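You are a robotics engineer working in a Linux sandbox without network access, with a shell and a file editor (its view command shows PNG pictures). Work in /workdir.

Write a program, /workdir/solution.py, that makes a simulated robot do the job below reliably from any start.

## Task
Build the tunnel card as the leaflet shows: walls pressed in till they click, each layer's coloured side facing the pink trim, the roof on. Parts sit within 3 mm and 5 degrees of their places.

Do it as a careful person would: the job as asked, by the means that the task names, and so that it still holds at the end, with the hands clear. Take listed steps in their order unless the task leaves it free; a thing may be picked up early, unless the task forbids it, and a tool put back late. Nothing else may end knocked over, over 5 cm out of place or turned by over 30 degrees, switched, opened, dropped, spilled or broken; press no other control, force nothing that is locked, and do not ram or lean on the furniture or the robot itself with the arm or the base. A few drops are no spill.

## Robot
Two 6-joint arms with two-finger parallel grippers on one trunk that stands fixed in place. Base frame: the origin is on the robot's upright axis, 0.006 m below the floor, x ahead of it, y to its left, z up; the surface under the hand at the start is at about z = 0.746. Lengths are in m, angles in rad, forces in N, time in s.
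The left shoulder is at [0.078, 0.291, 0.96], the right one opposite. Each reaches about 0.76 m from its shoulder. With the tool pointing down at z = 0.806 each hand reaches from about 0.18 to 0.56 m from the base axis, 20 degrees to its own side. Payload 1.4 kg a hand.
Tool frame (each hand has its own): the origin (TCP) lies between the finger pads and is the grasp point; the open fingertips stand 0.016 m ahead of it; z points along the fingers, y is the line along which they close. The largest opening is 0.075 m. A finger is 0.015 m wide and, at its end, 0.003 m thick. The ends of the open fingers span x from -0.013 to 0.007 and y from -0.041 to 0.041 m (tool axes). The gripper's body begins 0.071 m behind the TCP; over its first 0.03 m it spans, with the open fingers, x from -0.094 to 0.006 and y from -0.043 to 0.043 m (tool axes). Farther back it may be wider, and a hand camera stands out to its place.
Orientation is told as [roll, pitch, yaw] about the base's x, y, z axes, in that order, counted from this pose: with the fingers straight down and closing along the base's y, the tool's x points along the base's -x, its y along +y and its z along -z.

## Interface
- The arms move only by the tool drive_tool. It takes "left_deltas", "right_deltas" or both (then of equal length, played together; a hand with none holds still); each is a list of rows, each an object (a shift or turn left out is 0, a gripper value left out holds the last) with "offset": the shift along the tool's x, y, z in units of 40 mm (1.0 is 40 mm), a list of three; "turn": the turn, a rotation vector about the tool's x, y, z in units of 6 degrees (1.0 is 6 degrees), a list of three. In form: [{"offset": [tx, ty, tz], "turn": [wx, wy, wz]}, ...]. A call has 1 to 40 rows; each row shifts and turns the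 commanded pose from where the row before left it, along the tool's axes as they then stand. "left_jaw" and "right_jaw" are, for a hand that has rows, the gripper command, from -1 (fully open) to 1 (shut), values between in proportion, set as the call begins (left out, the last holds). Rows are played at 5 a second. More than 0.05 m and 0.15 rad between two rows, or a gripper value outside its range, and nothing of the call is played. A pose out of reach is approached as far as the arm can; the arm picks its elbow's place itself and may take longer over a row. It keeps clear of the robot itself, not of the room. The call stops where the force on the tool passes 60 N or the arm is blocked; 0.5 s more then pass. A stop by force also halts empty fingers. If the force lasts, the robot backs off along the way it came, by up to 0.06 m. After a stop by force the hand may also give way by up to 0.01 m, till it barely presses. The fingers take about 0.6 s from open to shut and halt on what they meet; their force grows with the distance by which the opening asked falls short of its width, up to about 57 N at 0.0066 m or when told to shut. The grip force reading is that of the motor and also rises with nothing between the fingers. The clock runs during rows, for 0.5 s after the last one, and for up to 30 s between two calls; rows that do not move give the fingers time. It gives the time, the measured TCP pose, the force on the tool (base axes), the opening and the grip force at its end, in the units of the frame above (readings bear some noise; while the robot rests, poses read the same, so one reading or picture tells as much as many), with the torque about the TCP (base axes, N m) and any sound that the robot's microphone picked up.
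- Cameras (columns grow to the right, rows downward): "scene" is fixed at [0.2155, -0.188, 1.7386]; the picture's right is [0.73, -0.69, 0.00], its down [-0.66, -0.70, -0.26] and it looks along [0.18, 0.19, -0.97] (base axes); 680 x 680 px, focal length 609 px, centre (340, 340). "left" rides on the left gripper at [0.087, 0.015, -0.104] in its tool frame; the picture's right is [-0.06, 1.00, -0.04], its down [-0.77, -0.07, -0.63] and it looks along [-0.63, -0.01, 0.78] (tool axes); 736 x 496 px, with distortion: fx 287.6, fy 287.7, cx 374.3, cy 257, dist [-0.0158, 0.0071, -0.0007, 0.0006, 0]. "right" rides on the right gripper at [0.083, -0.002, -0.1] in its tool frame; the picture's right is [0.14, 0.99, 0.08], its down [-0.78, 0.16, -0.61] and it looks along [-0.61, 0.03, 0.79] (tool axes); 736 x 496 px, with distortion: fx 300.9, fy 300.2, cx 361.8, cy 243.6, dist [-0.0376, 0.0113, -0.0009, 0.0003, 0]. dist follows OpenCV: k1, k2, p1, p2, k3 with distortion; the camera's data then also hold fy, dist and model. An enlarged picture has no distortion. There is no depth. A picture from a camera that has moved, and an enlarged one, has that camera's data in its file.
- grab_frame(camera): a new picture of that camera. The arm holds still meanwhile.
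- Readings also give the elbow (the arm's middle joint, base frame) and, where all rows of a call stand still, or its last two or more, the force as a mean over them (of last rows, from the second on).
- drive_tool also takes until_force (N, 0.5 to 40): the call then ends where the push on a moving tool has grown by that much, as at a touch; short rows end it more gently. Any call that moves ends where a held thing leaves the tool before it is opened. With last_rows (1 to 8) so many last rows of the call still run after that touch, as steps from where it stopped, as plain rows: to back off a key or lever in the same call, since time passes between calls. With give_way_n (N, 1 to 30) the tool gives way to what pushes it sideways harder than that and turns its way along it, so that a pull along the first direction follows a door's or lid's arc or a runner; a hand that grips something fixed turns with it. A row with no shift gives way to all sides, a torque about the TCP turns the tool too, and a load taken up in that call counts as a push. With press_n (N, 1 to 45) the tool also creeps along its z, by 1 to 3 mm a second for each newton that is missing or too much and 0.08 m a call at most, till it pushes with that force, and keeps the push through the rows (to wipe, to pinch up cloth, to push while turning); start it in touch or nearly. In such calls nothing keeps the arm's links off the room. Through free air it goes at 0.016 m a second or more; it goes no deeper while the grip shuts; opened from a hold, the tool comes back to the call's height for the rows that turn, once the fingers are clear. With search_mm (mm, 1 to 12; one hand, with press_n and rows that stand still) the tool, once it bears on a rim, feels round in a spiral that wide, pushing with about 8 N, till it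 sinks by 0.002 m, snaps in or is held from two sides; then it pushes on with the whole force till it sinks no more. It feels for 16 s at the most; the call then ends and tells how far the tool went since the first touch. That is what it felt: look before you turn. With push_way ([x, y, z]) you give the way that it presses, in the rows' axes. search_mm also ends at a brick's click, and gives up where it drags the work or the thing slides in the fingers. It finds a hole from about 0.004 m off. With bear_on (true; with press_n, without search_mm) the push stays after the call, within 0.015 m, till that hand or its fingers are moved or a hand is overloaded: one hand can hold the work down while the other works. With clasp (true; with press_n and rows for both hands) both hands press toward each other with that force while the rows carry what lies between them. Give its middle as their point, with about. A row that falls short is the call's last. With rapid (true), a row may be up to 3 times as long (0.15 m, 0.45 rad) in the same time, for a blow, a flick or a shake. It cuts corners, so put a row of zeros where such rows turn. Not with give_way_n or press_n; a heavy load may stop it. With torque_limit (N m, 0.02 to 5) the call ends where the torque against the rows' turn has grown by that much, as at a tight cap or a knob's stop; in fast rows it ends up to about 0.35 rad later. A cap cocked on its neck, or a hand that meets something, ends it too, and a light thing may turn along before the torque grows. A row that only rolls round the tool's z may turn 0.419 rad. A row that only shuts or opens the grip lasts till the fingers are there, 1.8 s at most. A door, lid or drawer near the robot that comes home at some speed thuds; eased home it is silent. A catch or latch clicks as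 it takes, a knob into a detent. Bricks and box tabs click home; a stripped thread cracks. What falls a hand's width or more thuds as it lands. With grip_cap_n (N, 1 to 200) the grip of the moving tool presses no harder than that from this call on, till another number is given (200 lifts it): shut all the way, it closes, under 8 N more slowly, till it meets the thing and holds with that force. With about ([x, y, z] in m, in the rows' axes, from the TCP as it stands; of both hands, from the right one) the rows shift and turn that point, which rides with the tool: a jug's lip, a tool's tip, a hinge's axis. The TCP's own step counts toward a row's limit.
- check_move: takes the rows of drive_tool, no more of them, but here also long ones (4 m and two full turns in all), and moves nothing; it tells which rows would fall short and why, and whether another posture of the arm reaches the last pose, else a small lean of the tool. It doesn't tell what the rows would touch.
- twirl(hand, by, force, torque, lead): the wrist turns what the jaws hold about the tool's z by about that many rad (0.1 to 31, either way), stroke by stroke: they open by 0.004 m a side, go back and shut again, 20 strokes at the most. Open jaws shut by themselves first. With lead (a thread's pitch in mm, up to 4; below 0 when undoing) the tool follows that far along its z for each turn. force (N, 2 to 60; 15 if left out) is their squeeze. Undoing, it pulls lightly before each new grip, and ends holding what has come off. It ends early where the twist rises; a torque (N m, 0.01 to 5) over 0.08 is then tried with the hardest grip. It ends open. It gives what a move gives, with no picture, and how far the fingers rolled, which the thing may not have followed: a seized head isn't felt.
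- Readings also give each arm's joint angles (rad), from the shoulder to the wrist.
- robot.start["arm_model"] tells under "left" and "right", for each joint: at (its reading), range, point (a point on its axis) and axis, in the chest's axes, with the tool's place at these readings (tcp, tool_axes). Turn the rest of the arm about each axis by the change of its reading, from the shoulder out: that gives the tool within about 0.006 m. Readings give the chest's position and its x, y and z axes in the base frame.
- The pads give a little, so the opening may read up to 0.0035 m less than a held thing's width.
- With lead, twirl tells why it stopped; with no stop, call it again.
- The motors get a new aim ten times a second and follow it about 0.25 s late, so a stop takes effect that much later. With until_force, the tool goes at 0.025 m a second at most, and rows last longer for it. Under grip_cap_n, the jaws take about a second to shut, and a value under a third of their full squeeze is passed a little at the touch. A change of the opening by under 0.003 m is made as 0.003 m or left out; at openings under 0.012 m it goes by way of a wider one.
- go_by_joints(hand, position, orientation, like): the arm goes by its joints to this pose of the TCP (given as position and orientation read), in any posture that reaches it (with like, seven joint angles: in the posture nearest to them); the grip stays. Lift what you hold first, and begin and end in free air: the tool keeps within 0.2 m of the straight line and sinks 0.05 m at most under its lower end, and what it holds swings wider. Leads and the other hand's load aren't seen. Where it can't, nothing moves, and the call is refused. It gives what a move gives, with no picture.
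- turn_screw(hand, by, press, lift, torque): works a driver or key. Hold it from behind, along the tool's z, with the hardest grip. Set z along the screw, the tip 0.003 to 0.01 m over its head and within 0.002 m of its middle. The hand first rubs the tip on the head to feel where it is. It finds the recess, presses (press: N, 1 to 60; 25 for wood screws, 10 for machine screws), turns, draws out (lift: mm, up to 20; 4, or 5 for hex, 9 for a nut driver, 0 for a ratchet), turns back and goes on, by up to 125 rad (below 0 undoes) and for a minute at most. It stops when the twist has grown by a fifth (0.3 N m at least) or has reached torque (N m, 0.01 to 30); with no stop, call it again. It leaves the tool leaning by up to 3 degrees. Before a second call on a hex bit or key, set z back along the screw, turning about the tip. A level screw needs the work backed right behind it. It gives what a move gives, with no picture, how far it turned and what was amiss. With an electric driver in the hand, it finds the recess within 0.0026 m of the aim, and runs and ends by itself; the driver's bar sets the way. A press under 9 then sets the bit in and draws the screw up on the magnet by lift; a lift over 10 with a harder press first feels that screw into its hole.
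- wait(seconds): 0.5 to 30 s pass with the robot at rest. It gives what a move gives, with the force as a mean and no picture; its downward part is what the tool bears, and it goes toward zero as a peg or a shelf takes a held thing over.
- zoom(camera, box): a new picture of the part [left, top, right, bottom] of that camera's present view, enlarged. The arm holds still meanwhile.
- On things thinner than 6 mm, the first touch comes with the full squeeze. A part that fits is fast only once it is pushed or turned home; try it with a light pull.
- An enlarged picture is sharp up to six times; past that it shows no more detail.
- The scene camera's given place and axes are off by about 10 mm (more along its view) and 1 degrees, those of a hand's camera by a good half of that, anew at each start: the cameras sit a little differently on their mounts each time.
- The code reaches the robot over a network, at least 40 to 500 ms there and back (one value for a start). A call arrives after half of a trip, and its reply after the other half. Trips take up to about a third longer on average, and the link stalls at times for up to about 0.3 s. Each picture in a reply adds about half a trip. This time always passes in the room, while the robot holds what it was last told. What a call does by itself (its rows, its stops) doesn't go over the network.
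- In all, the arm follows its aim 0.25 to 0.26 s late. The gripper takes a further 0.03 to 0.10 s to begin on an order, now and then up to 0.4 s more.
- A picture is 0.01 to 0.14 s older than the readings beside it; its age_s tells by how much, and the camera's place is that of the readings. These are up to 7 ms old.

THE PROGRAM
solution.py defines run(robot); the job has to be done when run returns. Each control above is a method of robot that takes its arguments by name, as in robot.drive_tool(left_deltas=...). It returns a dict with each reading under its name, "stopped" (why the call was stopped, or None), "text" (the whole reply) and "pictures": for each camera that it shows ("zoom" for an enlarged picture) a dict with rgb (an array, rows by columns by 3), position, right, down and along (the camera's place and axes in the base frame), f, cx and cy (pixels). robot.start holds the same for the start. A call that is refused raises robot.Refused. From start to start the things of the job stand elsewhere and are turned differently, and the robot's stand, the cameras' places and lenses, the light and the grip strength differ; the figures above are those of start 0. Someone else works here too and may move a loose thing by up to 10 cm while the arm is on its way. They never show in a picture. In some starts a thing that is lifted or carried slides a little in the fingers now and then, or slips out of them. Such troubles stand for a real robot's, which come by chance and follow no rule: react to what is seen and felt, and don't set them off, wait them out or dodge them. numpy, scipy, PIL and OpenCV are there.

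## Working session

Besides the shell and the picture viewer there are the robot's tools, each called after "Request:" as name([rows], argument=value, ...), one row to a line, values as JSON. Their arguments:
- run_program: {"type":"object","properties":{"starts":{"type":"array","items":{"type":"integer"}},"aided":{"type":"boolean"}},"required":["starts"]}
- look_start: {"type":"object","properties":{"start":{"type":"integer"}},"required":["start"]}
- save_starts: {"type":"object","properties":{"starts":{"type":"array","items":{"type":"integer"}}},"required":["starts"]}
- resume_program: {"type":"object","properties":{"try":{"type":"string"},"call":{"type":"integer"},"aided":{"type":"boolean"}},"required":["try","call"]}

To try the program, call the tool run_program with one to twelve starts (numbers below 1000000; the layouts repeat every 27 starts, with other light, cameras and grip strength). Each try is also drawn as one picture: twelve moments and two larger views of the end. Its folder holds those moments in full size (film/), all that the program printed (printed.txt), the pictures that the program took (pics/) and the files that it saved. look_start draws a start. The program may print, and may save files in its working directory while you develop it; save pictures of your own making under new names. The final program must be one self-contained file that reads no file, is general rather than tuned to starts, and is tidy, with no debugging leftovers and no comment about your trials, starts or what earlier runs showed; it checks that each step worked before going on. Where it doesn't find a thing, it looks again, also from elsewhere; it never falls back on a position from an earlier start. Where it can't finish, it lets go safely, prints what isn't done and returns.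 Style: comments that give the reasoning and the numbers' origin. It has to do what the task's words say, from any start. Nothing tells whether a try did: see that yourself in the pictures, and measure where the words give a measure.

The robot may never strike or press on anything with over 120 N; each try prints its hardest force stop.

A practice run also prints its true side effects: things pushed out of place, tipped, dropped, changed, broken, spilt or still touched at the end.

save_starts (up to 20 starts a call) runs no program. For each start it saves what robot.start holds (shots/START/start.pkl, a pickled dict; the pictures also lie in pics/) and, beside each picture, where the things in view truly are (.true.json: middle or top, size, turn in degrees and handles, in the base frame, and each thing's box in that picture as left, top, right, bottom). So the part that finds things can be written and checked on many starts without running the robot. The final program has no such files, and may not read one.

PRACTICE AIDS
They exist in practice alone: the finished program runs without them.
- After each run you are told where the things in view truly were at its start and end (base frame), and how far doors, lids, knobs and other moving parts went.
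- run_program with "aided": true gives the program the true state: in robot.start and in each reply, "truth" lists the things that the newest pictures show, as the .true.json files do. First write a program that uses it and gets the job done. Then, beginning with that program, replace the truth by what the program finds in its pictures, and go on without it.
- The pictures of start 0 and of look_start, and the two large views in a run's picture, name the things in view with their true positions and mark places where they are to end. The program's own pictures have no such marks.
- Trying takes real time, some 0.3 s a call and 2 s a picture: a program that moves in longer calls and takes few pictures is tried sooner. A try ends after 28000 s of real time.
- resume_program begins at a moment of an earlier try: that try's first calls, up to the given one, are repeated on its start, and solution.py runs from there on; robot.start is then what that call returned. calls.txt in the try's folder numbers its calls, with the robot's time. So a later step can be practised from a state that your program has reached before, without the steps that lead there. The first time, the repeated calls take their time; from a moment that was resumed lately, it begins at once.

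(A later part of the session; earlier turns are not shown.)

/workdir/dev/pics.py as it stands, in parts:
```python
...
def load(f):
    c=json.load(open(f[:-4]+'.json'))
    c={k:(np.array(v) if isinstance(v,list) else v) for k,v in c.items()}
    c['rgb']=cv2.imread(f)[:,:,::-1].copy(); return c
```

```bash
cd /workdir && cat src/i_job.py
```

```text
# ---------------------------------------------------------------------------------------------
# Handling the parts
# ---------------------------------------------------------------------------------------------

def pinch_on(arm):
    """The tool's pose on the held part, which can slide and swivel between the pads but stays
    flat against them."""
    meant = arm.held.grasp.T
    return stepped(meant, step_between(arm.held.T @ meant, arm.tool()) * [1, 0, 1, 0, 1, 0])


def hold(arm, part, grasp):
    """Note that the fingers have shut on the part."""
    arm.held, part.arm, part.grasp = part, arm, grasp
    arm.grip = inverse(pinch_on(arm))
    part.T = arm.tool() @ arm.grip


def gripping(arm):
    """The pads give, so the opening reads up to a millimetre or two less than the part is wide."""
    width = arm.held.grasp.width * arm.cell.scale
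    return max(width - 3.5, 0.9) < arm.opening() < width + 2


def check_hold(arm):
    if not gripping(arm):
        raise Trouble(f"the {arm.held.name} is not in the fingers")


def close_in(arm, T):
    """From the approach, bring the open fingers round a thing and shut them."""
    arm.move(shifted(T, 0.6 * (approach(T) - T)[:3, 3]), T, pace=8)
    arm.settle(T)
    if abs(step_between(T, arm.tool())[1]) > 3 or arm.pushed():
        arm.move(approach(T), pace=8)
        raise Trouble(f"the {arm.name} hand does not get to its grasp")
    arm.set_jaws(0)
    LOG('closed', arm.opening(), SIX(inverse(T) @ arm.tool()))  # DEV


def take(cell, part, arm, grasp, P):
    """Take the part, which lies at P, and lift it clear of its stand."""
    part.T = P
    cell.travel(arm, approach(P @ grasp.T), gape(grasp))
    if not still_there(cell, part, [cell.glance(arm)]):
        raise Trouble(f"the {part.name} has been moved")
    T = part.T @ grasp.T
    close_in(arm, T)
    hold(arm, part, grasp)
    arm.move(shifted(T, LIFT * UP), pace=6)
    # The board is loose, and would be dragged along by a part that has jammed in it.
    if (arm.tool() - T)[2, 3] < LIFT / 2 and cell.state[arm.name + "_force"][2] < -5:
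        arm.move(T, pace=6)
        let_go(arm)
        raise Trouble(f"the {part.name} sticks in its stand")
    check_hold(arm)


def draw_nearer(cell, arm):
    """Draw the arm's end of the board nearer by the empty stand of its wall. With 40 mm there,
    no corner of the board goes as far as 5 cm."""
    x, y = WALL_STANDS[cell.arms.index(arm)]
    T = min((pose((x - 13.5, y, 21), pointing(tilt, 0)) for tilt in range(0, 50, 10)),
            key=lambda T: effort(cell, arm, [T, approach(T)], 53) + T[2, 2] * 5)
    park(cell, cell.other(arm))
    cell.travel(arm, approach(T), 53)
    cell.glance(arm)
    close_in(arm, T)
    cell.drawn = True
    # The wrist gives by centimetres before the board slides, so the pull grows bit by bit.
    for _ in range(15):
        step = step_between(arm.tool(), shifted(T, (-40, 0, 0)))
        if (T - arm.tool())[0, 3] < 36:
            arm.move(stepped(arm.tool(), step * min(12 / np.linalg.norm(step), 1)), pace=5, nudge=True)
            LOG('  draw', SIX(inverse(T) @ arm.tool()), cell.state[arm.name + '_force'], arm.opening())  # DEV
    arm.move(arm.tool(), pace=5)
    arm.set_jaws(53)
    # Till it is seen again, the board is taken to have turned about its other end.
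    pivot, turn = pose((0, -y, 0)), UP * (arm.tool() - T)[0, 3] / (2 * y)
    arm.move(shifted(arm.tool(), 30 * UP), shifted(arm.tool(), 60 * UP), pace=8)
    cell.stand = turned(pivot, turn) @ inverse(pivot) @ cell.stand
    look_around(cell)


def let_go(arm):
    """Open a little, draw the fingers off and open wide."""
    part, arm.held = arm.held, None
    arm.set_jaws(min(part.grasp.width + 8, 75))
    arm.move(shifted(arm.tool(), 12 * UP), approach(arm.tool()), pace=8)


def watch(cell, arm, views):
    """Measure in pictures from both hands where the held part and the tunnel are."""
    part, pictures = arm.held, list(views.values())
    check_hold(arm)
    measure_tunnel(cell, pictures)
    pinch, results = pinch_on(arm), []
    bends = hanging(pinch[:3, 3]) if part.kind == "layer" else rigid
    for mm, degrees, searches in ((4, 2, 5), (7, 4, 5), (14, 10, 10)):
        part.expect(arm.tool() @ inverse(pinch), (mm, 0.5, mm), (0.5, degrees, 0.5), pinch, bends)
        found = locate(part, pictures, cell.bodies(), cell.random, 0.86, searches)
        results.append((found - mm / 200, part.T, part.bend))       # a small slip is likelier
        if best(results)[0] > 0.76:
            break
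    _, part.T, part.bend = best(results)
    found = refine(cell, pictures, part)
    for each, view in views.items():
        cell.pin(each, view.T)
    DEV['bend'] = part.bend @ part.bend  # DEV
    # It is the foot that has to go in, so a bent layer is given the pose of its foot.
    left, right = part.bent(np.array([(0, LAYER_WIDTH / 2, 0), (0, -LAYER_WIDTH / 2, 0)]))
    part.expect(part.T @ pose((left + right) / 2, UP * (right - left)[0] / LAYER_WIDTH), 1, 1)
    LOG('watch', part.name, found, SIX(inverse(mouth(cell, part)) @ part.T), 'slid', SIX(inverse(arm.tool() @ arm.grip) @ part.T), 'base', SIX(cell.base.T)[[0, 1, 5]], 'bend', DEV['bend'])  # DEV
    SNAP('watch ' + part.name, pictures, cell.bodies())  # DEV
    return found > 0.58


def close_ups(cell, part):
    """Enlarged pictures of the part and what is under it, from hands that have moved
    little since they last saw the board."""
    zone = carry(part.T, np.r_[part.shape.hull, part.shape.hull - 22 * UP])
    views = {arm: cell.photograph(arm.name, arm.camera(), zone) for arm in cell.arms}
    for arm, view in views.items():
        view.expect(view.T, 0.7, 0.25)
        found = fit([view], cell.bodies(), [cell.board, cell.base, *cell.built()[:2]], [view])
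        # From close by the fit can slip by a groove; then it finds under 0.56 of the edges.
        if found["all"] < 0.6:
            view.T = best([(0.6, view.T), (cell.find_parts(view), view.T)])[1]
        cell.pin(arm, view.T)
    return views


def remeasure_grip(cell, arm, glances=None):
    if not (glances and watch(cell, arm, glances)):
        # The near camera sees little but the tunnel, so the far one tells first if that has crept.
        measure_tunnel(cell, [cell.glance(cell.other(arm))])
        if not watch(cell, arm, close_ups(cell, arm.held)):
            raise Trouble(f"the {arm.held.name} is not to be seen in the fingers")
    arm.grip = inverse(arm.tool()) @ arm.held.T


def hand_over(cell, giver, place, grasp):
    part, taker = giver.held, cell.other(giver)
    cell.travel(giver, place @ inverse(giver.grip))
    view = look_from(cell, taker, carry(place, 50 * UP), 300, 35, -55 * taker.side)
    remeasure_grip(cell, giver, {taker: view, giver: cell.glance(giver)})
    T = part.T @ grasp.T
    cell.travel(taker, approach(T), gape(grasp))
    cell.glance(taker)
    close_in(taker, T)
    hold(taker, part, grasp)
    check_hold(taker)
    let_go(giver)
    check_hold(taker)
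    park(cell, giver)
    return taker


def mouth(cell, part):
    """The pose at which the part's foot is just about to enter its slot, grooves or pockets."""
    return shifted(cell.seat(part), part.rim * UP)


def steer(arm, goal, down, gain, pace=4):
    """Lower the held part, and take away a share of its error beside the goal's upright line.
    Gives its new step from the goal."""
    off = step_between(goal, arm.tool() @ arm.grip)
    off = np.r_[off[:2] * (1 - gain), off[2] - down, off[3:] * (1 - gain)]
    arm.move(stepped(goal, off) @ inverse(arm.grip), pace=pace, nudge=True)
    check_hold(arm)
    return step_between(goal, arm.held.T)


def foot_errors(part, off):
    """How far a small step takes each point of the part's foot."""
    return off[:3] + np.cross(off[3:], part.shape.hull[part.shape.hull[:, 2] == 0])


def entered(cell, part, within=3):
    """Whether all of the part's foot lies below the rim, and in the right opening."""
    errors = foot_errors(part, step_between(mouth(cell, part), part.T))
    return errors[:, 2].max() < -2 and np.abs(errors[:, :2]).max() < within


def peck(arm, goal):
    """Lower the part in small steps, steering it over its opening. The joints stick and slip by
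    about as much as the parts have play, so it may land on the rim. Then it lags behind or,
    if it is a layer, bows and skids aside, and the push is taken off it again."""
    part, waited = arm.held, 0
    off = step_between(goal, part.T)
    aim = off[2]
    while off[2] > (-6 if part.kind == "layer" else -3.5):
        miss = (np.abs(foot_errors(part, off)).max(0)[:2] / part.play).max()
        wait = miss > 1 + max(off[2] - 2, 0) and off[2] > 0.8 and waited < 5
        down = 0 if wait else max(1.6, off[2] - 4)
        off = steer(arm, goal, down, 0.7 if off[2] > 0.3 else 0.2)
        aim, waited = off[2] if off[2] > 1.2 else aim - down, waited + wait
        LOG('  peck', round(aim, 1), off / [1, 1, 1, DEG, DEG, DEG], arm.cell.state[arm.name + '_force'])  # DEV
        if (aim < -3 and off[2] - aim > 3.5) or (off[2] < 0 and abs(off[0]) > 2.3) \
                or arm.cell.state[arm.name + "_force"][2] > 9:
            return arm.move(shifted(goal, (off[2] + 1) * UP) @ inverse(arm.grip), pace=4)


def bring_over(cell, arm):
    """Carry the held part over its place, and set the other hand up to watch."""
    part, observer = arm.held, cell.other(arm)
    for _ in range(3):
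        ways = [shifted(mouth(cell, part), height * UP) @ inverse(arm.grip) for height in (28, 22, 16)]
        cell.travel(arm, next((T for T in ways if arm.joints_for(T)[1] > 3), ways[-1]))
        check_hold(arm)
        target = mouth(cell, part)[:3, 3] * [1, 1, 0.8] + 15 * UP
        view = look_from(cell, observer, target, 280, 35, 55 * arm.side)
        remeasure_grip(cell, arm, {observer: view, arm: cell.glance(arm)})
        if np.linalg.norm(step_between(mouth(cell, part), part.T)[:2]) < 15:
            return
        park(cell, observer)
    raise Trouble("the base does not stay where it is")


def thread(cell, arm):
    """Start the held part in. After a miss it is lifted off again: rubbing it about on the rim
    would only drag the loose base along."""
    part = arm.held
    for attempt in range(12):
        arm.move(shifted(mouth(cell, part), 7 * UP) @ inverse(arm.grip), pace=5, nudge=True)
        remeasure_grip(cell, arm)
        # If the pictures mislead by a few tenths, aiming a little beside the mark makes up for it.
        scatter = cell.random.normal(size=6) * min(attempt, 6) * [0.08, 0.08, 0, 0, 0, 0.001]
        peck(arm, stepped(mouth(cell, part), scatter))
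        if entered(cell, part) and watch(cell, arm, close_ups(cell, part)) and entered(cell, part):
            LOG('IN', part.name, attempt)  # DEV
            return
        arm.move(shifted(arm.tool(), 8 * UP), pace=5, nudge=True)
    raise Trouble(f"the {part.name} did not go in")


def lower(arm, goal):
    """Line the held layer up and lower it to the goal. Tells whether it got there: where it
    catches, the tool lags behind its steps or skids aside as the card begins to bow."""
    off = step_between(goal, arm.held.T)
    for _ in range(4):
        if abs(off[0]) > 0.8 or off[1] > 0.4:
            off = steer(arm, goal, 0, 0.7)
    lag = -1        # the joints' friction swallows some of the first step
    DEV['trace'] = []  # DEV
    while off[2] > 2:
        before, off = off, steer(arm, goal, 3, 0.4)
        lag = 0.8 * lag + off[2] - before[2] + 3
        DEV['trace'].append('%.0f:%.1f,%.1f,%.1f' % (off[2] + goal[2, 3] - 12, off[0], off[1], lag))  # DEV
        if lag > 3.5 or arm.pushed() or abs(off[0]) > max(2.3, abs(before[0])):
            return False
    return True


def rock_up(arm, strokes):
    """Raise a layer that has caught. A corner can be wedged so tightly that the light tunnel
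    would come up with it; rocking the layer within its plane works that loose."""
    for _ in range(strokes):
        arm.move(*(shifted(arm.held.T @ pose(turn=(roll, 0, 0)), rise * UP) @ inverse(arm.grip)
                   for roll, rise in ((0, 3), (-0.03, 4), (0.03, 5), (0, 5.5))), pace=10, nudge=True)


def slide_down(cell, arm):
    """Guide a layer down its grooves for as far as the hand has room: dropped from the top, it
    can land bowed or knock a wall loose. The layers' left edges are the rougher ones, so they
    are run down the right wall. Where one catches all the same, it is raised and lined up anew."""
    part = arm.held
    height = next((h for h in range(20, 50, 3) if 6 > effort(
        cell, arm, [shifted(cell.seat(part), h * UP) @ inverse(arm.grip)], 11, ignore=[part])), 52)
    for attempt in range(8):
        hold(arm, part, part.grasp)
        goal = cell.seat(part) @ pose((0, -0.6, height))
        if lower(arm, goal):
            LOG('SLID', part.name, attempt, height, *DEV['trace'])  # DEV
            return
        LOG('CAUGHT', part.name, attempt, cell.state[arm.name + '_force'], *DEV['trace'])  # DEV
        rock_up(arm, 3)     # the first two strokes do little but take the strain out of the arm
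        if entered(cell, part, GROOVE_PITCH):
            remeasure_grip(cell, arm)
        if not entered(cell, part, GROOVE_PITCH / 2):
            rock_up(arm, 1)
            thread(cell, arm)


def press(cell, arm, part, T):
    """With the tool stopped at T, push ever harder: a wall till it clicks (push fits take 38 N at
    most), a layer lightly. If the fingers slide or the part gives way, that is the end of it."""
    force, clicks, strayed = 0, cell.clicks, 0
    while cell.clicks == clicks and force < (45 if part.kind == "wall" else 6) and strayed < 12:
        force += 3
        strayed = arm.bear_down(T, part.T[:3, 3] if arm.held else carry(T, 16 * UP),
                                (force - 1.5, force))
        LOG('  press', force, strayed, cell.state[arm.name + '_force'])  # DEV
    arm.bear_down(T, T[:3, 3], np.linspace(force, 0, 8)[1:])
    part.clicked |= cell.clicks > clicks
    LOG('PRESSED', part.name, force, strayed, cell.clicks - clicks)  # DEV


def push_on_top(cell, arm, part):
    """Press a part that the fingers can't hold well enough with their shut tips."""
    T = part.T @ part.grasp.T
    while cell.clearance(arm, T, 0) < 0:
        T = shifted(T, UP)
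    cell.travel(arm, shifted(T, 12 * UP), 0)
    arm.settle(shifted(T, 3 * UP))
    press(cell, arm, part, shifted(T, (cell.seat(part) - part.T)[2, 3] * UP))
    arm.move(shifted(T, 12 * UP), approach(T), pace=8)


def loosen(cell, arm, part):
    """A layer that has caught and cocked jams like a drawer, and pushing only buckles it. So it is
    taken again, raised a little, set straight and guided past that spot."""
    T = part.T @ part.grasp.T
    cell.travel(arm, approach(T), gape(part.grasp))
    close_in(arm, T)
    hold(arm, part, part.grasp)
    if gripping(arm):
        height = min(step_between(cell.seat(part), part.T)[2], part.rim - 12)
        arm.move(shifted(cell.seat(part), (height + 6) * UP) @ inverse(arm.grip), pace=3, nudge=True)
        slide_down(cell, arm)
    LOG('LOOSEN', part.name, SIX(inverse(cell.seat(part)) @ part.T))  # DEV
    let_go(arm)


def face_tunnel(cell):
    for arm in cell.arms:
        park(cell, arm)
    for arm in cell.arms:
        look_from(cell, arm, carry(cell.base.T, 80 * UP), 300, 35, -55 * arm.side)


def find_at_seat(cell, part):
    """Look for a part that was let go, at its seat and all along its way there."""
    glances = [cell.glance(arm) for arm in cell.arms]
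    part.T = cell.seat(part)
    measure_tunnel(cell, glances)
    views, bends = [], slotted if part.kind == "layer" else rigid
    for part.T in (cell.seat(part), mouth(cell, part)):
        views += close_ups(cell, part).values()
        results = []
        for height in range(0, part.rim + 4, 8):
            # The less of it is in, the more it can lean. At its seat, fewer of its edges stand out.
            part.expect(shifted(cell.seat(part), height * UP), (0.6, 0.7, 2.5),
                        0.6 + height / part.rim, bends=bends)
            found = locate(part, views, cell.bodies(), cell.random, 0.85, 2 if height else 4)
            results.append((found + 0.05 * (height == 0), part.T, part.bend))
        part.expect(best(results)[1], 1, 1, bends=bends)
        part.bend = best(results)[2]
        found = refine(cell, views, part)
        LOG('  scan', np.array([r[0] for r in results]))  # DEV
        if found > 0.82:
            break
    LOG('PLACED', part.name, found, SIX(inverse(cell.base.T @ part.place) @ part.T), 'base', SIX(cell.base.T)[[0, 1, 5]], 'bow', carry(inverse(cell.seat(part)) @ part.T, part.bent(np.array([(0, 0, 45.)])))[0, 0])  # DEV
    SNAP('placed ' + part.name, views, cell.bodies())  # DEV
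    return found > 0.55


def send_home(cell, part):
    """See that a part that is started in has gone all the way, and help it if it has not."""
    for attempt in range(15):
        seen = find_at_seat(cell, part)
        # A pop does not tell which wall has come unclicked, so both are seen to first.
        if cell.popped:
            for wall in cell.parts[:2]:
                wall.placed = wall.clicked = cell.popped = False
            return face_tunnel(cell)
        if not (seen and entered(cell, part, GROOVE_PITCH / 2)):
            raise Trouble(f"the {part.name} is not in its place")
        arm, height = part.arm, step_between(cell.seat(part), part.T)[2]
        # Half the 3 mm that are allowed is aimed at, and a little more is settled for later.
        leeway = min(1.5 + 0.15 * attempt, 2.5)
        # A click may go unheard, but it also shows: before it, a wall stands 1.4 mm higher.
        if height < (0.6 if part.kind == "wall" and not part.clicked else leeway):
            part.placed = True
            return
        if part.kind == "roof":
            break
        if part.kind == "layer" and \
                cell.clearance(arm, part.T @ part.grasp.T, 23, ignore=[part]) > 1:
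            loosen(cell, arm, part)
        else:
            push_on_top(cell, arm, part)
    raise Trouble(f"the {part.name} does not go home")


def install(cell, part):
    """Take the part from wherever it is now and build it in."""
    held = any(arm.held for arm in cell.arms)
    if not held and (part.kind == "roof" or not entered(cell, part, GROOVE_PITCH / 2)):
        cost, way, handover = plan(cell, part)
        # So high a cost means that the arm would be within 8 mm of its full stretch.
        if cost > 11 - part.setbacks and part.T[0, 3] > 50 and part.kind != "wall" and not cell.drawn:
            draw_nearer(cell, cell.arms[int(part.T[1, 3] < 0)])
            cost, way, handover = plan(cell, part)
        if way is None:
            raise Trouble(f"the {part.name} can't be taken where it is")
        park(cell, cell.other(way[0]))
        take(cell, part, *way)
        if handover:
            hand_over(cell, part.arm, *handover)
    arm = part.arm
    if arm.held:
        bring_over(cell, arm)
        thread(cell, arm)
        if part.kind == "layer":
            slide_down(cell, arm)
        else:
            press(cell, arm, part, shifted(cell.seat(part), UP) @ inverse(arm.grip))
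        let_go(arm)
    send_home(cell, part)


def recover(cell, part):
    """After a mishap: get the hands clear and see where the part is now."""
    part.setbacks += 1
    for arm in cell.arms:
        if arm.held and (arm is not part.arm or not gripping(arm) or entered(cell, part)):
            let_go(arm)
    off = step_between(mouth(cell, part), part.T)
    over_seat = np.linalg.norm(off[:2]) < 20
    if any(arm.held for arm in cell.arms):
        rock_up(part.arm, 3 + over_seat * int(max(-off[2], 0) / 5))
        return park(cell, cell.other(part.arm))
    cell.robot.grab_frame(camera="scene")  # DEV
    if over_seat:
        face_tunnel(cell)
        if find_at_seat(cell, part):
            return
    for arm in cell.arms:
        park(cell, arm)
    seek(cell, part)


def set_down(cell, arm):
    """Put the held part on the nearest free spot of the board."""
    part = arm.held
    spots = [shifted(levelled(part.T), (x, y, 4) - part.T[:3, 3] * [1, 1, 0])
             for x, y in product(range(-120, 121, 20), range(-280, 281, 20))]
    for spot in sorted(spots, key=lambda spot: np.linalg.norm((spot - part.T)[:3, 3])):
        T = spot @ inverse(arm.grip)
        if effort(cell, arm, [T], 75, grip=(part, arm.grip)) < 10:
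            cell.travel(arm, T)
            arm.move(shifted(T, -4 * UP), pace=2)
            break
    let_go(arm)


def persist(cell, task, *arguments, remedy=None):
    """Do a task, five times at the most, with a remedy after each mishap. Tells whether it worked."""
    for attempt in range(5):
        try:
            if attempt and remedy:
                remedy(cell, *arguments)
            task(cell, *arguments)
            return True
        except (Trouble, cell.robot.Refused) as trouble:
            LOG('TROUBLE', trouble)  # DEV
            print(f"Setback: {trouble}.")
    return False


def build(cell):
    going = persist(cell, survey)
    # There are eight parts, but the walls come up again whenever one of them has popped out.
    for _ in range(20):
        missing = [part for part in cell.parts if not part.placed]
        going = going and missing and persist(cell, install, missing[0], remedy=recover)
    for arm in sorted(cell.arms, key=lambda arm: arm.held is not None):
        if arm.held and not persist(cell, set_down, arm):
            persist(cell, lambda _: let_go(arm))
        persist(cell, park, arm)
    if missing:
        print("Not built in:", ", ".join(part.name for part in missing))
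    else:
        print("The tunnel card is built.")


def run(robot):
    robot = Spy(robot)  # DEV
    cell = Cell(robot)
    DEV['cell'] = cell  # DEV
    try: return build(cell)  # DEV
    except Exception: LOG(traceback.format_exc()); return print(traceback.format_exc()[-200:])  # DEV
    build(cell)
```

```bash
cd /workdir && grep -l "  draw" runs/0[5-9]*/log.txt; for f in $(grep -l "  draw" runs/0[5-9]*/log.txt); do echo $f; grep "  draw" $f | sed -E 's/ +/ /g' | cut -c1-150; done 2>/dev/null | tail -90
```

```text
runs/055_start101/log.txt
runs/055_start105/log.txt
runs/055_start107/log.txt
runs/055_start89/log.txt
runs/055_start90/log.txt
runs/055_start92/log.txt
runs/055_start95/log.txt
runs/055_start97/log.txt
runs/055_start99/log.txt
runs/062_start116/log.txt
runs/062_start117/log.txt
runs/062_start119/log.txt
runs/065_start122/log.txt
runs/065_start124/log.txt
runs/065_start126/log.txt
runs/065_start128/log.txt
runs/070_start124/log.txt
runs/070_start128/log.txt
runs/070_start132/log.txt
runs/074_start124/log.txt
runs/074_start143/log.txt
runs/081_start144/log.txt
runs/081_start146/log.txt
runs/081_start149/log.txt
runs/081_start151/log.txt
runs/081_start153/log.txt
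runs/081_start155/log.txt
156 290s draw [ 21.29 0.74 -13.5 -0.43 -1.27 -1.38] [9.3, -3.6, -0.5] 32.9
157 292s draw [ 30.69 1.8 -18.71 -0.68 -0.44 -1.65] [8.5, -2.4, -0.5] 33.1
158 293s draw [ 34.3 1.78 -20.68 -0.8 -0.22 -1.65] [8.8, -1.4, -0.6] 33.1
runs/065_start126/log.txt
147 255s draw [10.23 -0.58 0.06 -0.18 -0.35 -0.66] [8.2, 2.3, 2.4] 31.7
148 256s draw [21.41 -0.44 -0.11 -0.21 -0.54 -1.4 ] [9.8, 0.4, 1.5] 31.7
149 258s draw [30.88 -0.04 0.04 -0.16 -0.66 -1.75] [10.2, 0.5, 3.0] 31.7
150 259s draw [36.04 -0.41 0.22 -0.16 -0.73 -1.86] [9.4, 1.7, 2.3] 31.7
runs/065_start128/log.txt
329 540s draw [ 2.76 -0.31 0.57 0.3 -2.1 -0.01] [9.0, -1.1, 4.1] 32.7
330 541s draw [ 4.03 -1.16 0.71 0.26 -3.69 0.04] [10.0, 0.0, 3.9] 32.7
331 543s draw [ 8.82 -1.01 0.93 0.2 -4.38 0.33] [11.2, 0.0, 0.8] 32.7
332 544s draw [14.96 -0.98 0.53 0.22 -4.11 0.84] [9.7, 0.8, -1.0] 32.7
333 546s draw [24.16 -0.28 0.48 0.18 -3.17 1.47] [9.9, 1.6, -0.1] 32.7
334 548s draw [46.72 2.58 -0.36 -0.03 2. 2.69] [0.2, 2.9, -4.5] 32.7
runs/070_start124/log.txt
170 298s draw [ 4.29 -0.16 -2.92 0.09 -1.31 -0.31] [9.1, -3.0, -0.9] 33.1
171 300s draw [14.09 0.38 -8.96 -0.27 -1.46 -0.92] [9.6, -2.7, -0.4] 32.9
172 302s draw [ 21.49 0.49 -13.17 -0.47 -1.31 -1.3 ] [7.7, -2.4, 0.0] 32.9
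173 303s draw [ 29.98 1.67 -18.06 -0.75 -1.05 -1.74] [9.1, -2.6, -0.7] 33.1
174 305s draw [ 31.83 1.49 -19.49 -0.73 -0.65 -1.56] [3.3, -0.5, 0.0] 33.1
runs/070_start128/log.txt
424 648s draw [ 1.18 -0.26 0.99 0.13 -2.12 -0.04] [9.4, -1.6, 2.1] 32.7
425 650s draw [ 2.68 -1.4 1.3 0.32 -3.77 0.03] [11.1, -1.2, 3.8] 32.7
426 651s draw [ 7.46 -1.46 1.35 0.2 -4.06 0.37] [0.2, 2.2, 1.3] 32.7
427 653s draw [15.99 -0.6 1.33 0.22 -3.8 1. ] [4.0, 1.8, 0.0] 32.7
428 654s draw [23.05 0.39 1.1 0.18 -2.85 1.51] [10.6, 0.3, 0.6] 32.7
429 656s draw [37.1 1.45 0.58 0.09 -0.56 2.37] [0.3, 2.9, -3.4] 32.9
runs/070_start132/log.txt
159 262s draw [ 4.13 0.35 -2.19 -0.05 -1.44 -0.25] [9.0, 0.3, -0.4] 33.0
160 263s draw [13.57 -0.07 -5.84 -0.24 -1.58 -0.89] [8.5, -0.2, 0.0] 33.0
161 265s draw [22.83 -0.28 -9.1 -0.44 -1.44 -1.43] [9.1, -0.7, 0.2] 33.0
162 266s draw [ 32.3 0.3 -12.67 -0.5 -0.55 -1.81] [8.4, -1.1, 0.3] 33.0
163 268s draw [ 36.23 0.69 -13.93 -0.52 -0.34 -1.87] [6.3, -2.4, 0.2] 33.0
runs/074_start124/log.txt
169 294s draw [ 6.4 -0.15 -2.75 0.02 -1.05 -0.5 ] [8.8, -2.7, 0.7] 33.1
170 295s draw [13.48 -0.24 -7.39 -0.33 -1.31 -0.92] [10.9, -3.6, -2.3] 33.1
171 297s draw [ 25.12 1.65 -14.15 -0.64 -0.72 -1.51] [8.8, -2.7, -0.9] 33.1
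172 298s draw [ 33.8 2.03 -19.64 -0.96 0.06 -1.77] [4.6, -2.3, -2.0] 33.1
runs/074_start143/log.txt
167 270s draw [ 3.37 -0.4 -1.52 0.16 -1.81 -0.45] [7.5, -2.6, -0.8] 33.4
168 272s draw [13.12 0.26 -5.36 0.01 -1.73 -0.88] [7.8, -2.4, 0.3] 33.4
169 273s draw [21.62 0.57 -7.88 -0.27 -1.59 -1.37] [4.4, -1.9, 0.4] 33.4
170 274s draw [ 31.66 0.29 -12.06 -0.54 -0.71 -1.64] [7.2, -2.0, 0.1] 33.4
171 276s draw [ 37.83 0.32 -14.18 -0.59 -0.03 -1.1 ] [1.6, 0.1, -0.4] 33.4
runs/081_start144/log.txt
414 642s draw [ 2.43 0.21 1.35 0.19 -1.77 0.07] [9.9, -0.1, 0.6] 32.2
415 644s draw [10.26 0.27 1.57 0.12 -2.36 0.7 ] [9.3, 1.1, -1.8] 32.2
416 645s draw [18.54 1.03 1.38 0.23 -2.44 1.1 ] [9.1, 0.8, -2.5] 32.2
417 647s draw [26.65 -0.06 1.2 -0. -2.01 1.67] [8.7, 3.0, -4.3] 32.2
418 648s draw [34.99 0.69 0.92 -0.01 -1.06 1.9 ] [8.3, 1.6, -3.5] 32.2
419 650s draw [39.06 0.96 0.92 -0.01 -0.38 1.68] [6.0, 2.3, -5.8] 32.2
runs/081_start146/log.txt
402 528s draw [ 6. 0.32 0.47 -0.05 -1.27 0.24] [-9.0, -0.3, 0.3] 32.9
403 530s draw [13.46 0.54 0.06 -0.05 -1.7 0.63] [8.7, 0.7, 0.5] 32.9
404 531s draw [21.59 0.98 0.18 -0.12 -1.8 1.09] [8.6, 0.5, 1.6] 32.9
405 533s draw [29.32 1.32 0.04 -0.14 -1.72 1.6 ] [10.3, 0.4, -0.9] 32.9
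406 534s draw [33.65 0.76 0.05 -0.12 -1.79 1.83] [9.3, 2.3, -1.4] 32.9
407 536s draw [34.7 1.23 0.44 -0.09 -1.39 1.61] [2.8, -0.1, 1.4] 32.9
408 537s draw [34.98 1.12 0.44 0.06 -1.09 1.44] [8.6, -0.5, 2.2] 32.9
409 538s draw [35.47 1.03 0.71 0.05 -0.98 1.44] [9.3, 0.8, 2.7] 32.9
410 539s draw [36.06 0.64 0.64 0.02 -0.75 1.33] [3.7, 2.9, 1.2] 32.9
runs/081_start149/log.txt
165 240s draw [ 6.24 0.19 -5.64 -0.44 -1.09 -0.43] [-3.5, 0.9, -0.7] 31.9
166 241s draw [ 14.69 1.52 -13.35 -0.83 -1.04 -0.93] [6.4, -0.9, -1.2] 31.9
167 243s draw [ 21.91 3.8 -19.6 -1.09 -0.83 -1.33] [4.2, -1.8, -2.6] 31.9
168 244s draw [ 29.11 3.57 -25.36 -1.29 -0.32 -1.38] [3.5, -0.4, -1.5] 31.9
runs/081_start151/log.txt
173 259s draw [ 3.93 -0.53 -3. 0.07 -1.62 -0.06] [8.6, -2.5, 1.5] 33.2
174 260s draw [11.43 -0.55 -7.94 -0.08 -1.76 -0.43] [7.8, -3.4, 0.4] 33.2
175 262s draw [ 20.1 -0.17 -12.97 -0.49 -1.57 -1.05] [7.8, -2.4, -0.7] 33.2
176 263s draw [ 27.69 1.11 -17.27 -0.55 -1.14 -1.35] [8.0, -2.0, 0.6] 33.2
177 264s draw [ 33.97 1.72 -21.38 -0.85 -0.23 -1.42] [6.0, -1.5, -0.3] 33.2
runs/081_start153/log.txt
176 268s draw [ 2.07 0.08 1.02 -0.17 -1.81 -0.03] [10.8, 2.0, 3.6] 31.6
177 270s draw [ 6.31 0.53 1.01 -0.19 -3.13 -0.21] [6.0, 1.1, 2.4] 31.6
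178 271s draw [13.8 -0.46 0.83 -0.24 -3.14 -0.78] [9.7, 0.2, 0.9] 31.6
179 273s draw [20.86 0.76 0.72 -0.21 -2.92 -1.35] [1.9, -0.5, 0.6] 31.6
180 274s draw [27.29 -0.41 0.77 -0.13 -2.42 -1.63] [10.1, 0.7, 1.1] 31.6
181 276s draw [45.85 -2.01 -0.43 -0.12 1.42 -2.52] [0.5, -0.6, -4.5] 31.6
runs/081_start155/log.txt
392 574s draw [ 7.36 -0.32 0.19 0.11 -0.94 0.2 ] [9.7, -1.9, 1.7] 32.9
393 576s draw [19.54 0.54 0.71 0.16 -1.09 1. ] [-9.8, 1.6, 1.1] 32.9
394 577s draw [24.84 0.21 0.24 0.1 -1.5 1.29] [9.7, -1.2, 2.6] 32.9
395 579s draw [32.36 -0.21 0.38 0.1 -1.8 1.8 ] [10.8, 0.4, 2.2] 32.9
396 580s draw [33.31 0.66 0.39 0.16 -1.58 1.58] [4.1, 1.4, 0.8] 32.9
397 582s draw [33.84 0.18 0.61 0.17 -1.41 1.58] [4.4, 1.9, 1.9] 32.9
398 583s draw [34.46 -0.2 0.52 0.17 -1.18 1.58] [9.1, 0.8, 1.5] 32.9
399 584s draw [35.16 -0.26 0.54 0.11 -1.01 1.4 ] [5.0, 3.1, 1.2] 32.9
400 586s draw [50.61 -3.92 0.1 0.64 2.19 -2.2 ] [1.3, -0.1, -3.3] 32.9
```

```bash
cd /workdir && cat dev/tr.py; cat src/e_arm.py
```

```text
# tr.py RUN first last names... : truth along the calls
import sys,pickle,glob
r=sys.argv[1]; run=sorted(glob.glob('/workdir/runs/'+(r.replace('_','_start') if '_' in r else '*_start'+r)))[-1]; f=open(run+'/calls.pkl','rb'); last=None
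while True:
    try: c=pickle.load(f)
    except EOFError: break
    if int(sys.argv[2])<=c[0]<=int(sys.argv[3]) and 'truth' in c[3]:
        t=c[3]['truth']; t=t['things'] if isinstance(t,dict) else t
        s=' | '.join('%s %s y%d t%d z%s'%(n,[round(v*1000) for v in x['centre']],x['yaw'],x['tilt'],[round(v*1000) for v in x['foot_top_z']]) for n in sys.argv[4:] for x in t if n in x['name'])
        if s!=last: print(c[0],c[1][:5],s)
        last=s


# ---------------------------------------------------------------------------------------------
# The arms. Their readings are off by degrees, so each picture of the board from a hand is also
# used to learn where that arm truly is for given readings.
# ---------------------------------------------------------------------------------------------

class Trouble(Exception):
    """A step did not work; the state of things has to be looked at anew."""


# The chain of robot.start["arm_model"], with the upper arm upright, the forearm level and the
# tool pointing down (mm, in the arm's own plane).
SQUARE = np.array([0, 0, 90, 90, 90, 0]) * DEG
PIVOTS = np.array([(60, 0, 919), (80, 0, 960), (80, 0, 1224), (325, 0, 1284), (325, 0, 1210),
                   (325, 0, 1175)], float)
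TOOL_DOWN = np.diag([-1.0, 1.0, -1.0])
UPPER_ARM, FOREARM, FOREARM_RISE = 264, np.hypot(245, 60), np.arctan2(60, 245)
# Rough places and masses (kg) of the links, and the sag (rad per N m) that their weight causes.
LINKS = np.array([(80, 0, 1090, 1.4), (210, 0, 1270, 1), (345, 0, 1240, 0.45),
                  (325, 0, 1190, 0.35), (325, 0, 1130, 0.6)])
SAG = np.array([0, 1, 0.7, 8, 13, 0]) / 1000
# How far each motor falls behind its command (rad per N m), as the readings show under load.
GIVE = np.array([3, 2.6, 2.3, 77, 85, 85]) / 1000


@lru_cache(None)
def hand_balls(opening):
    """Balls (x, y, z, radius; tool axes, true mm) that fill out the fingers and the gripper."""
    balls = []
    for z in (15, 11, 7, 2, -4, -11, -20, -30, -40):
        r = np.interp(z, (-44, -12, 16), (21.5, 8, 2.8)) / 2
        back = np.interp(z, (-45, -35, -20, 16), (-94, -65, -43, -7))
        for x in np.linspace(back + r, 6 - r, int((6 - back) / (2 * r + 2)) + 1):
            balls += [(x, side * (opening / 2 + r), z, r) for side in (-1, 1)]
    wide = max(43, opening / 2 + 24) - 13
    balls += [(x, y, -63, 15) for x in np.linspace(-81, -7, 5) for y in np.linspace(-wide, wide, 5)]
    return np.array(balls + [(-44, 0, z, 31) for z in (-95, -120, -145)] + [(-84, 0, -88, 17)])


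class Arm:
    """One arm. Tool poses that go in and out are true poses in board axes."""

    def __init__(self, cell, name):
        self.cell, self.name = cell, name
        self.side = 1 if name == "left" else -1
        self.axes = np.array([(0, 0, -self.side), (0, 1, 0), (0, 1, 0), (0, 1, 0),
                              (self.side, 0, 0), (0, 0, self.side)], float)
        self.range = np.delete(cell.robot.start["arm_model"][name]["range"], 2, 0)
        self.mount = inverse(self.reading()) @ camera_pose(cell.robot.start["pictures"][name])
        self.command = self.reading()   # the sum of all rows so far; the tool trails it
        self.trust = 20                 # on how many readings in free air that sum rests
        # Learnt errors: of the arm's foot, the joints' zeros, their sag, and the tool.
        self.errors = np.zeros((4, 6))
        self.rest = np.zeros(6)         # what these leave unexplained in the latest picture
        self.held = self.grip = None    # a part, and its pose in the tool's axes as last seen

    # ----- geometry

    def chain(self, q):
        """The tool's pose (robot's base frame, mm) and each link's motion for joint angles."""
        T, links = pose((0, 300 * self.side, 0)), []
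        for pivot, axis, angle in zip(PIVOTS, self.axes, q - SQUARE):
            R = cv2.Rodrigues(axis * angle)[0]
            T = T @ pose(pivot - R @ pivot, R)
            links.append(T)
        links = np.array(links)
        pivots = np.einsum("nij,nj->ni", links[:, :3, :3], PIVOTS) + links[:, :3, 3]
        axes = np.einsum("nij,nj->ni", links[:, :3, :3], self.axes)
        masses = np.einsum("nij,nj->ni", links[1:, :3, :3], LINKS[:, :3]) + links[1:, :3, 3]
        levers = masses[None] - pivots[:, None]
        turning = levers[..., 0] * axes[:, 1:2] - levers[..., 1] * axes[:, :1]
        loads = np.triu(turning, -1) @ LINKS[:, 3] * 9.81e-3
        return T @ pose((281, 0, 1043.7), TOOL_DOWN), pivots, axes, loads

    def solve(self, T):
        """Joint angles (elbow up) for a tool pose, and the millimetres of reach to spare."""
        wrist = carry(T, (-44, 0, -166.3)) - (60, 300 * self.side, 960)
        heading = np.arctan2(wrist[1], wrist[0])
        out = np.array([np.cos(heading), np.sin(heading), 0])
        x, y, z = T[:3, :3].T
        lean, pitch = np.arcsin(z[1] * out[0] - z[0] * out[1]), np.arctan2(z @ out, -z[2])
        r, h = wrist @ out - 20 - 74 * np.sin(pitch), wrist[2] + 74 * np.cos(pitch)
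        bend = (r * r + h * h - UPPER_ARM ** 2 - FOREARM ** 2) / (2 * UPPER_ARM * FOREARM)
        bend = np.arccos(np.clip(bend, -1, 1))
        lift = np.arctan2(r, h) - np.arctan2(FOREARM * np.sin(bend),
                                             UPPER_ARM + FOREARM * np.cos(bend))
        inward = -out * np.cos(pitch) - UP * np.sin(pitch)
        q = [-self.side * heading, lift, bend + FOREARM_RISE,
             np.pi - pitch - lift - bend - FOREARM_RISE, np.pi / 2 + self.side * lean,
             self.side * np.arctan2(y @ inward, x @ inward)]
        return np.array(q), UPPER_ARM + FOREARM - np.hypot(r, h)

    def reading(self):
        state = self.cell.state
        R = Rotation.from_euler("xyz", state[self.name + "_orientation"]).as_matrix()
        return pose(np.array(state[self.name + "_position"]) * 1000, R @ TOOL_DOWN)

    def opening(self):
        return self.cell.state[self.name + "_opening"] * 1000

    def pushed(self):
        """Whether the hand rests on something. In free air, friction feigns up to 14 N sideways,
        but under 4 N upward and 0.2 N m."""
        force, torque = (self.cell.state[self.name + key] for key in ("_force", "_wrist_torque"))
        return force[2] > 6.5 or np.linalg.norm(force) > 20 or np.linalg.norm(torque) > 0.6

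    def sighted(self):
        return any(arm is self for arm, _, _ in self.cell.sightings)

    def foot(self):
        """The robot's base frame as this arm has it, in board axes and true millimetres."""
        shoulder = pose((60, 300 * self.side, 960))
        return stepped(self.cell.stand @ shoulder, self.errors[0]) @ inverse(shoulder)

    def joint_errors(self, q):
        return self.errors[1] + (SAG + self.errors[2]) * self.chain(q)[3]

    def tool(self):
        """Where the tool is now."""
        q = self.solve(self.reading())[0]
        T = self.foot() @ self.chain(q + self.joint_errors(q))[0]
        return scaled(stepped(T, self.errors[3] + self.rest), 1 / self.cell.scale)

    def limits(self):
        """The least and greatest readings: where a joint's zero is off, so are its stops."""
        low, high = self.range.T
        return np.maximum(low, low - 1.1 * self.errors[1]), np.minimum(high, high - 1.1 * self.errors[1])

    def joints_for(self, T):
        """The joint readings at which the tool is at T, and how freely the arm gets there: the
        reach to spare in mm, where a joint 0.01 rad from its limit counts as 1.5 mm."""
        T = scaled(T, self.cell.scale) @ inverse(stepped(np.eye(4), self.errors[3] + self.rest))
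        q, spare = self.solve(inverse(self.foot()) @ T)
        q = q - self.joint_errors(q - self.errors[1])
        low, high = self.limits()
        return q, min(spare, 150 * np.r_[q - low, high - q].min())

    def camera(self, T=None):
        return (self.tool() if T is None else T) @ scaled(self.mount, 1 / self.cell.scale)

    def hand(self, T, opening):
        """Centres and radii of balls that fill out the hand and its camera with the tool at T."""
        # The housing's radius is 21 mm; so far from the fingertips it strays more than they do.
        housing = carry(self.mount, (0, 0, -16))
        stalk = np.linspace((-15, 0, housing[2]), housing, 7)
        hand = np.r_[hand_balls(round(opening)), np.c_[stalk, [9] * 6 + [27]]] / self.cell.scale
        return carry(T, hand[:, :3]), hand[:, 3]

    def balls(self, T=None, opening=None):
        """The same for the whole arm; as it stands now, unless told otherwise."""
        T = self.tool() if T is None else T
        centres, radii = self.hand(T, self.opening() if opening is None else opening)
        pivots = self.chain(self.joints_for(T)[0])[1]
        limbs = np.r_[np.linspace(*pivots[1:3], 6), np.linspace(*pivots[2:4], 7), pivots[4:5]]
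        return (np.r_[centres, carry(self.foot(), limbs) / self.cell.scale],
                np.r_[radii, [45] * 13, 60])

    # ----- moving

    def drive(self, steps, opening=None):
        call = {self.name + "_deltas": [{"offset": (step[:3] / 40).tolist(),
                                         "turn": (step[3:] / (6 * DEG)).tolist()} for step in steps]}
        if opening is not None:
            call[self.name + "_jaw"] = float(np.clip(1 - opening / 37.5, -1, 1))
        reply = self.cell.note(self.cell.robot.drive_tool(**call))
        for step in steps:
            self.command = stepped(self.command, step)
        if reply["stopped"] or "out of reach" in reply["text"]:
            self.command, self.trust = self.reading(), 0
        if reply["stopped"]:
            raise Trouble(f"the {self.name} arm was {reply['stopped']}")

    def arrive(self):
        """After a move through free air, the tool lies within 6 mm and a degree of its command.
        Where the robot has cut a move short, this is how the sum of the rows is set right."""
        if self.pushed():
            raise Trouble(f"the {self.name} hand has run into something")
        lag = step_between(self.command, self.reading())
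        self.trust = 1 + self.trust * (np.linalg.norm(lag * [1, 1, 1, 250, 250, 250]) < 10)
        self.command = stepped(self.command, lag / self.trust)

    def set_jaws(self, opening):
        self.drive(np.zeros((4, 6)), opening)

    def follow(self, aims, start, opening=None):
        """Drive through these poses, given as readings, counting the rows from the start pose."""
        aims = [start] + [T for A, B in zip([start] + aims, aims) for T in between(A, B, 36)]
        steps = [step_between(A, B) for A, B in zip(aims, aims[1:])]
        for first in range(0, len(steps), 39):
            self.drive(steps[first:first + 39] + [np.zeros(6)], opening)

    def move(self, *poses, pace=30, nudge=False, opening=None):
        """Drive the tool through these poses, at so many mm a row; it ends about 2 mm off.
        A nudge adds the way from here to there to the command, and so keeps earlier corrections."""
        low, high = self.limits()
        aims = [self.chain(np.clip(self.joints_for(T)[0], low + 0.01, high - 0.01))[0]
                for A, B in zip((self.tool(), *poses), poses) for T in between(A, B, pace)]
        self.follow(aims, self.reading() if nudge else self.command, opening)

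    def bear_down(self, T, point, forces):
        """With the tool stopped at T, push straight down through a point with each of these
        forces in turn. The wrist is thirty times as soft as the shoulder, so a command straight
        down would push sideways too; each joint is sent as far ahead as it will give.
        Tells how far from T the tool has got."""
        q = self.joints_for(T)[0]
        pivots, axes = self.chain(q + self.joint_errors(q))[1:3]
        levers = np.cross(axes, pivots - carry(inverse(self.foot()), point * self.cell.scale))
        loads = np.outer(forces, levers[:, 2] / 1000)
        self.follow([self.chain(q + (GIVE + SAG) * load)[0] for load in loads], self.command)
        return np.linalg.norm((self.reading() - self.chain(q + SAG * loads[-1])[0])[:3, 3])

    def settle(self, T, within=1.3):
        """The soft joints stop short or go too far, so what is left is driven again."""
        for _ in range(4):
            step = step_between(self.tool(), T)
            if np.linalg.norm(step * [1, 1, 1, 60, 60, 60]) < within or self.pushed():
                return
            self.move(stepped(self.tool(), 0.8 * step), nudge=True)


def camera_pose(data):
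    R = Rotation.from_matrix(np.c_[data["right"], data["down"], data["along"]]).as_matrix()
    return pose(np.array(data["position"]) * 1000, R)


def pointing(tilt, towards, flip=False):
    """Tool axes with the fingers tilted from straight down towards a compass direction (degrees
    from x). The camera trails below the fingers, or with flip it rides above them."""
    R = Rotation.from_euler("ZY", (towards, -tilt), degrees=True).as_matrix() @ TOOL_DOWN
    return R * [-1, -1, 1] if flip else R
```

```bash
cd /workdir && python3 - <<'E'
import pickle
for run,a,b in (('081_start155',388,410),('081_start153',172,190),('065_start128',326,342)):
    f=open(f'runs/{run}/calls.pkl','rb'); print(run)
    while True:
        try: c=pickle.load(f)
        except EOFError: break
        if a<=c[0]<=b:
            t=c[3].get('truth',[]); t=t['things'] if isinstance(t,dict) else t
            s=' | '.join('%s %s y%.1f'%(x['name'][:14],[round(v*1000) for v in x['centre']],x['yaw']) for x in t if 'board' in x['name'] or 'base' in x['name'])
            side='left' if 'left_deltas' in c[2] else 'right'
            rows=c[2].get(side+'_deltas',[])
            import numpy as np
            tot=np.sum([r['offset']+r['turn'] for r in rows],0)*[40,40,40,6,6,6] if rows else ''
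            print(c[0],c[1][:5],np.round(tot,1) if rows else '',c[3][side+'_position'],c[3][side+'_force'],s)
E
```

```text
081_start155Traceback (most recent call last):
  File "<stdin>", line 14, in <module>
KeyError: 'right_position'
```

```bash
cd /workdir && ls runs/081_start155; cat runs/081_start155/printed.txt | tail; cat src/h_plan.py
```

```text
calls.pkl
calls.txt
film
film.png
log.txt
pics
printed.txt
snaps.pkl
solution.py
states.pkl
The tunnel card is built.


# ---------------------------------------------------------------------------------------------
# Choosing grasps. The board lies at the edge of the arms' reach, so the tool has to be tilted,
# and a part that one hand can take may have to be put in by the other.
# ---------------------------------------------------------------------------------------------

# T: the tool in the part's axes. width: what lies between the fingers. cost: how much worse than
# an upright grasp at the middle it is; costs are added up over a plan.
Grasp = namedtuple("Grasp", "T width cost")
HALF_TURN = pose(turn=UP * np.pi)
LIFT = 28       # takes a part out of its stand, which is 18 high, even if the arm trails


def wall_grasps():
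    return [Grasp(pose((x, 0, 86), pointing(tilt, 0)), 12, tilt / 10 - x / 8)
            for tilt in range(0, 66, 5) for x in (-2, -12)]


def layer_grasps():
    """By the band above the window, with the tool tilted within the layer's plane."""
    return [Grasp(pose((0, y * side, 81), pointing(tilt, -90 * side)), 3,
                  abs(tilt) / 20 + (y / 35) ** 2 + (tilt < 0) + (y * tilt < 0))
            for side in (1, -1) for tilt in range(-38, 75, 8) for y in range(-51, 52, 17)]


def roof_grasps():
    """Across its width; or, where that is out of reach, by an end, with a finger in the window."""
    across = [Grasp(pose((0, y * side, z), pointing(tilt, -90 * side)), 59,
                    abs(tilt) / 20 + (y / 40) ** 2 + (z - 11) / 2 + (tilt < 0))
              for side in (1, -1) for tilt in range(-32, 57, 8) for y in range(-60, 61, 20)
              for z in (11, 13) if y * tilt >= 0]
    ends = [Grasp(pose((-tilt / 3, y, z), pointing(tilt, 0)), 25, 5 + tilt / 20 + (z - 11) / 2)
            for y in (-62.5, 62.5) for tilt in range(0, 49, 8) for z in (13, 18)]
    return across + ends


def gape(grasp):
    """The opening with which to come at a part."""
    return min(grasp.width + 20, 75)


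def effort(cell, arm, poses, opening, **others):
    """A cost that grows as reach or room get tight at any of these tool poses."""
    reach = min(arm.joints_for(T)[1] for T in poses)
    if reach < 3:
        return np.inf
    room = min(cell.clearance(arm, T, opening, **others) for T in poses)
    return 40 / reach + 8 / room if room > 1.2 else np.inf


def approach(T):
    """From where the hand comes to a grasp: half from above, half along its fingers."""
    return shifted(T, 30 * (UP - T[:3, 2]))


def ways_to_take(cell, part):
    """Cost, arm, grasp and the part's pose for each way to take the part."""
    ways = []
    for arm, grasp, turn in product(cell.arms, part.grasps, part.turns):
        T = part.T @ turn @ grasp.T
        cost = effort(cell, arm, [T, shifted(T, LIFT * UP), approach(T)], gape(grasp))
        ways.append((cost, arm, grasp, part.T @ turn))
    return [way for way in ways if way[0] < np.inf]


def effort_to_put(cell, arm, part, grasp):
    """From above its opening down to its seat or, for a layer, to where it may jam."""
    poses = [shifted(cell.seat(part), height * UP) @ grasp.T
             for height in (part.rim + 16, max(part.rim - 45, 0))]
    return effort(cell, arm, poses, grasp.width + 8, ignore=[part]) + grasp.cost


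def meeting_place(cell, part, giver, given, taker, grasp):
    """A pose of the part, in free air, at which one hand can take it from the other."""
    beside = giver.hand(given.T, given.width + 12)
    centres, radii = taker.hand(grasp.T, gape(grasp))
    if (cdist(centres, beside[0]) - beside[1] - radii[:, None]).min() < 8:
        return None
    places = []
    for step in cell.random.normal((-70, 0, 150, 0, -0.2, 0), (60, 70, 25, .2, .25, .25), (150, 6)):
        P = pose(step[:3], step[3:])
        reach = min(arm.joints_for(T)[1] for arm, g in ((giver, given), (taker, grasp))
                    for T in (P @ g.T, approach(P @ g.T)))
        places.append((min(reach, 40) - 20 * np.linalg.norm(step[3:]), P))
    for merit, P in sorted(places, key=lambda place: -place[0])[:30]:
        if merit > 5 and min(cell.clearance(arm, P @ g.T, gape(g), grip=(part, inverse(g.T)))
                             for arm, g in ((giver, given), (taker, grasp))) > 25:
            return P
    return None


def plan(cell, part):
    """The least cost, that way to take the part, and a handover (pose, new grasp) if needed."""
    takes = ways_to_take(cell, part)
    plans = [(way[0] + effort_to_put(cell, way[1], part, way[2]), way, None) for way in takes]
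    if min([cost for cost, _, _ in plans], default=np.inf) > 14:
        puts = [(effort_to_put(cell, arm, part, grasp), arm, grasp)
                for arm, grasp in product(cell.arms, part.grasps)]
        plans += [(way[0] + way[2].cost / 2 + cost + 6, way, grasp)
                  for way in takes for cost, arm, grasp in puts if arm is not way[1]]
    # After a setback, chance has a say, so that the same thing is not tried over and over.
    plans.sort(key=lambda entry: entry[0] + part.setbacks * cell.random.normal())
    for cost, way, grasp in plans:
        if cost == np.inf:
            break
        arm = way[1]
        place = None if grasp is None else meeting_place(cell, part, arm, way[2], cell.other(arm), grasp)
        if grasp is None or place is not None:
            LOG('plan', part.name, cost, arm.name, GR(way[2].T), *(('HAND', GR(grasp.T), SIX(place)) if grasp else ()))  # DEV
            return cost, way[1:], grasp and (place, grasp)
    return np.inf, None, None
```

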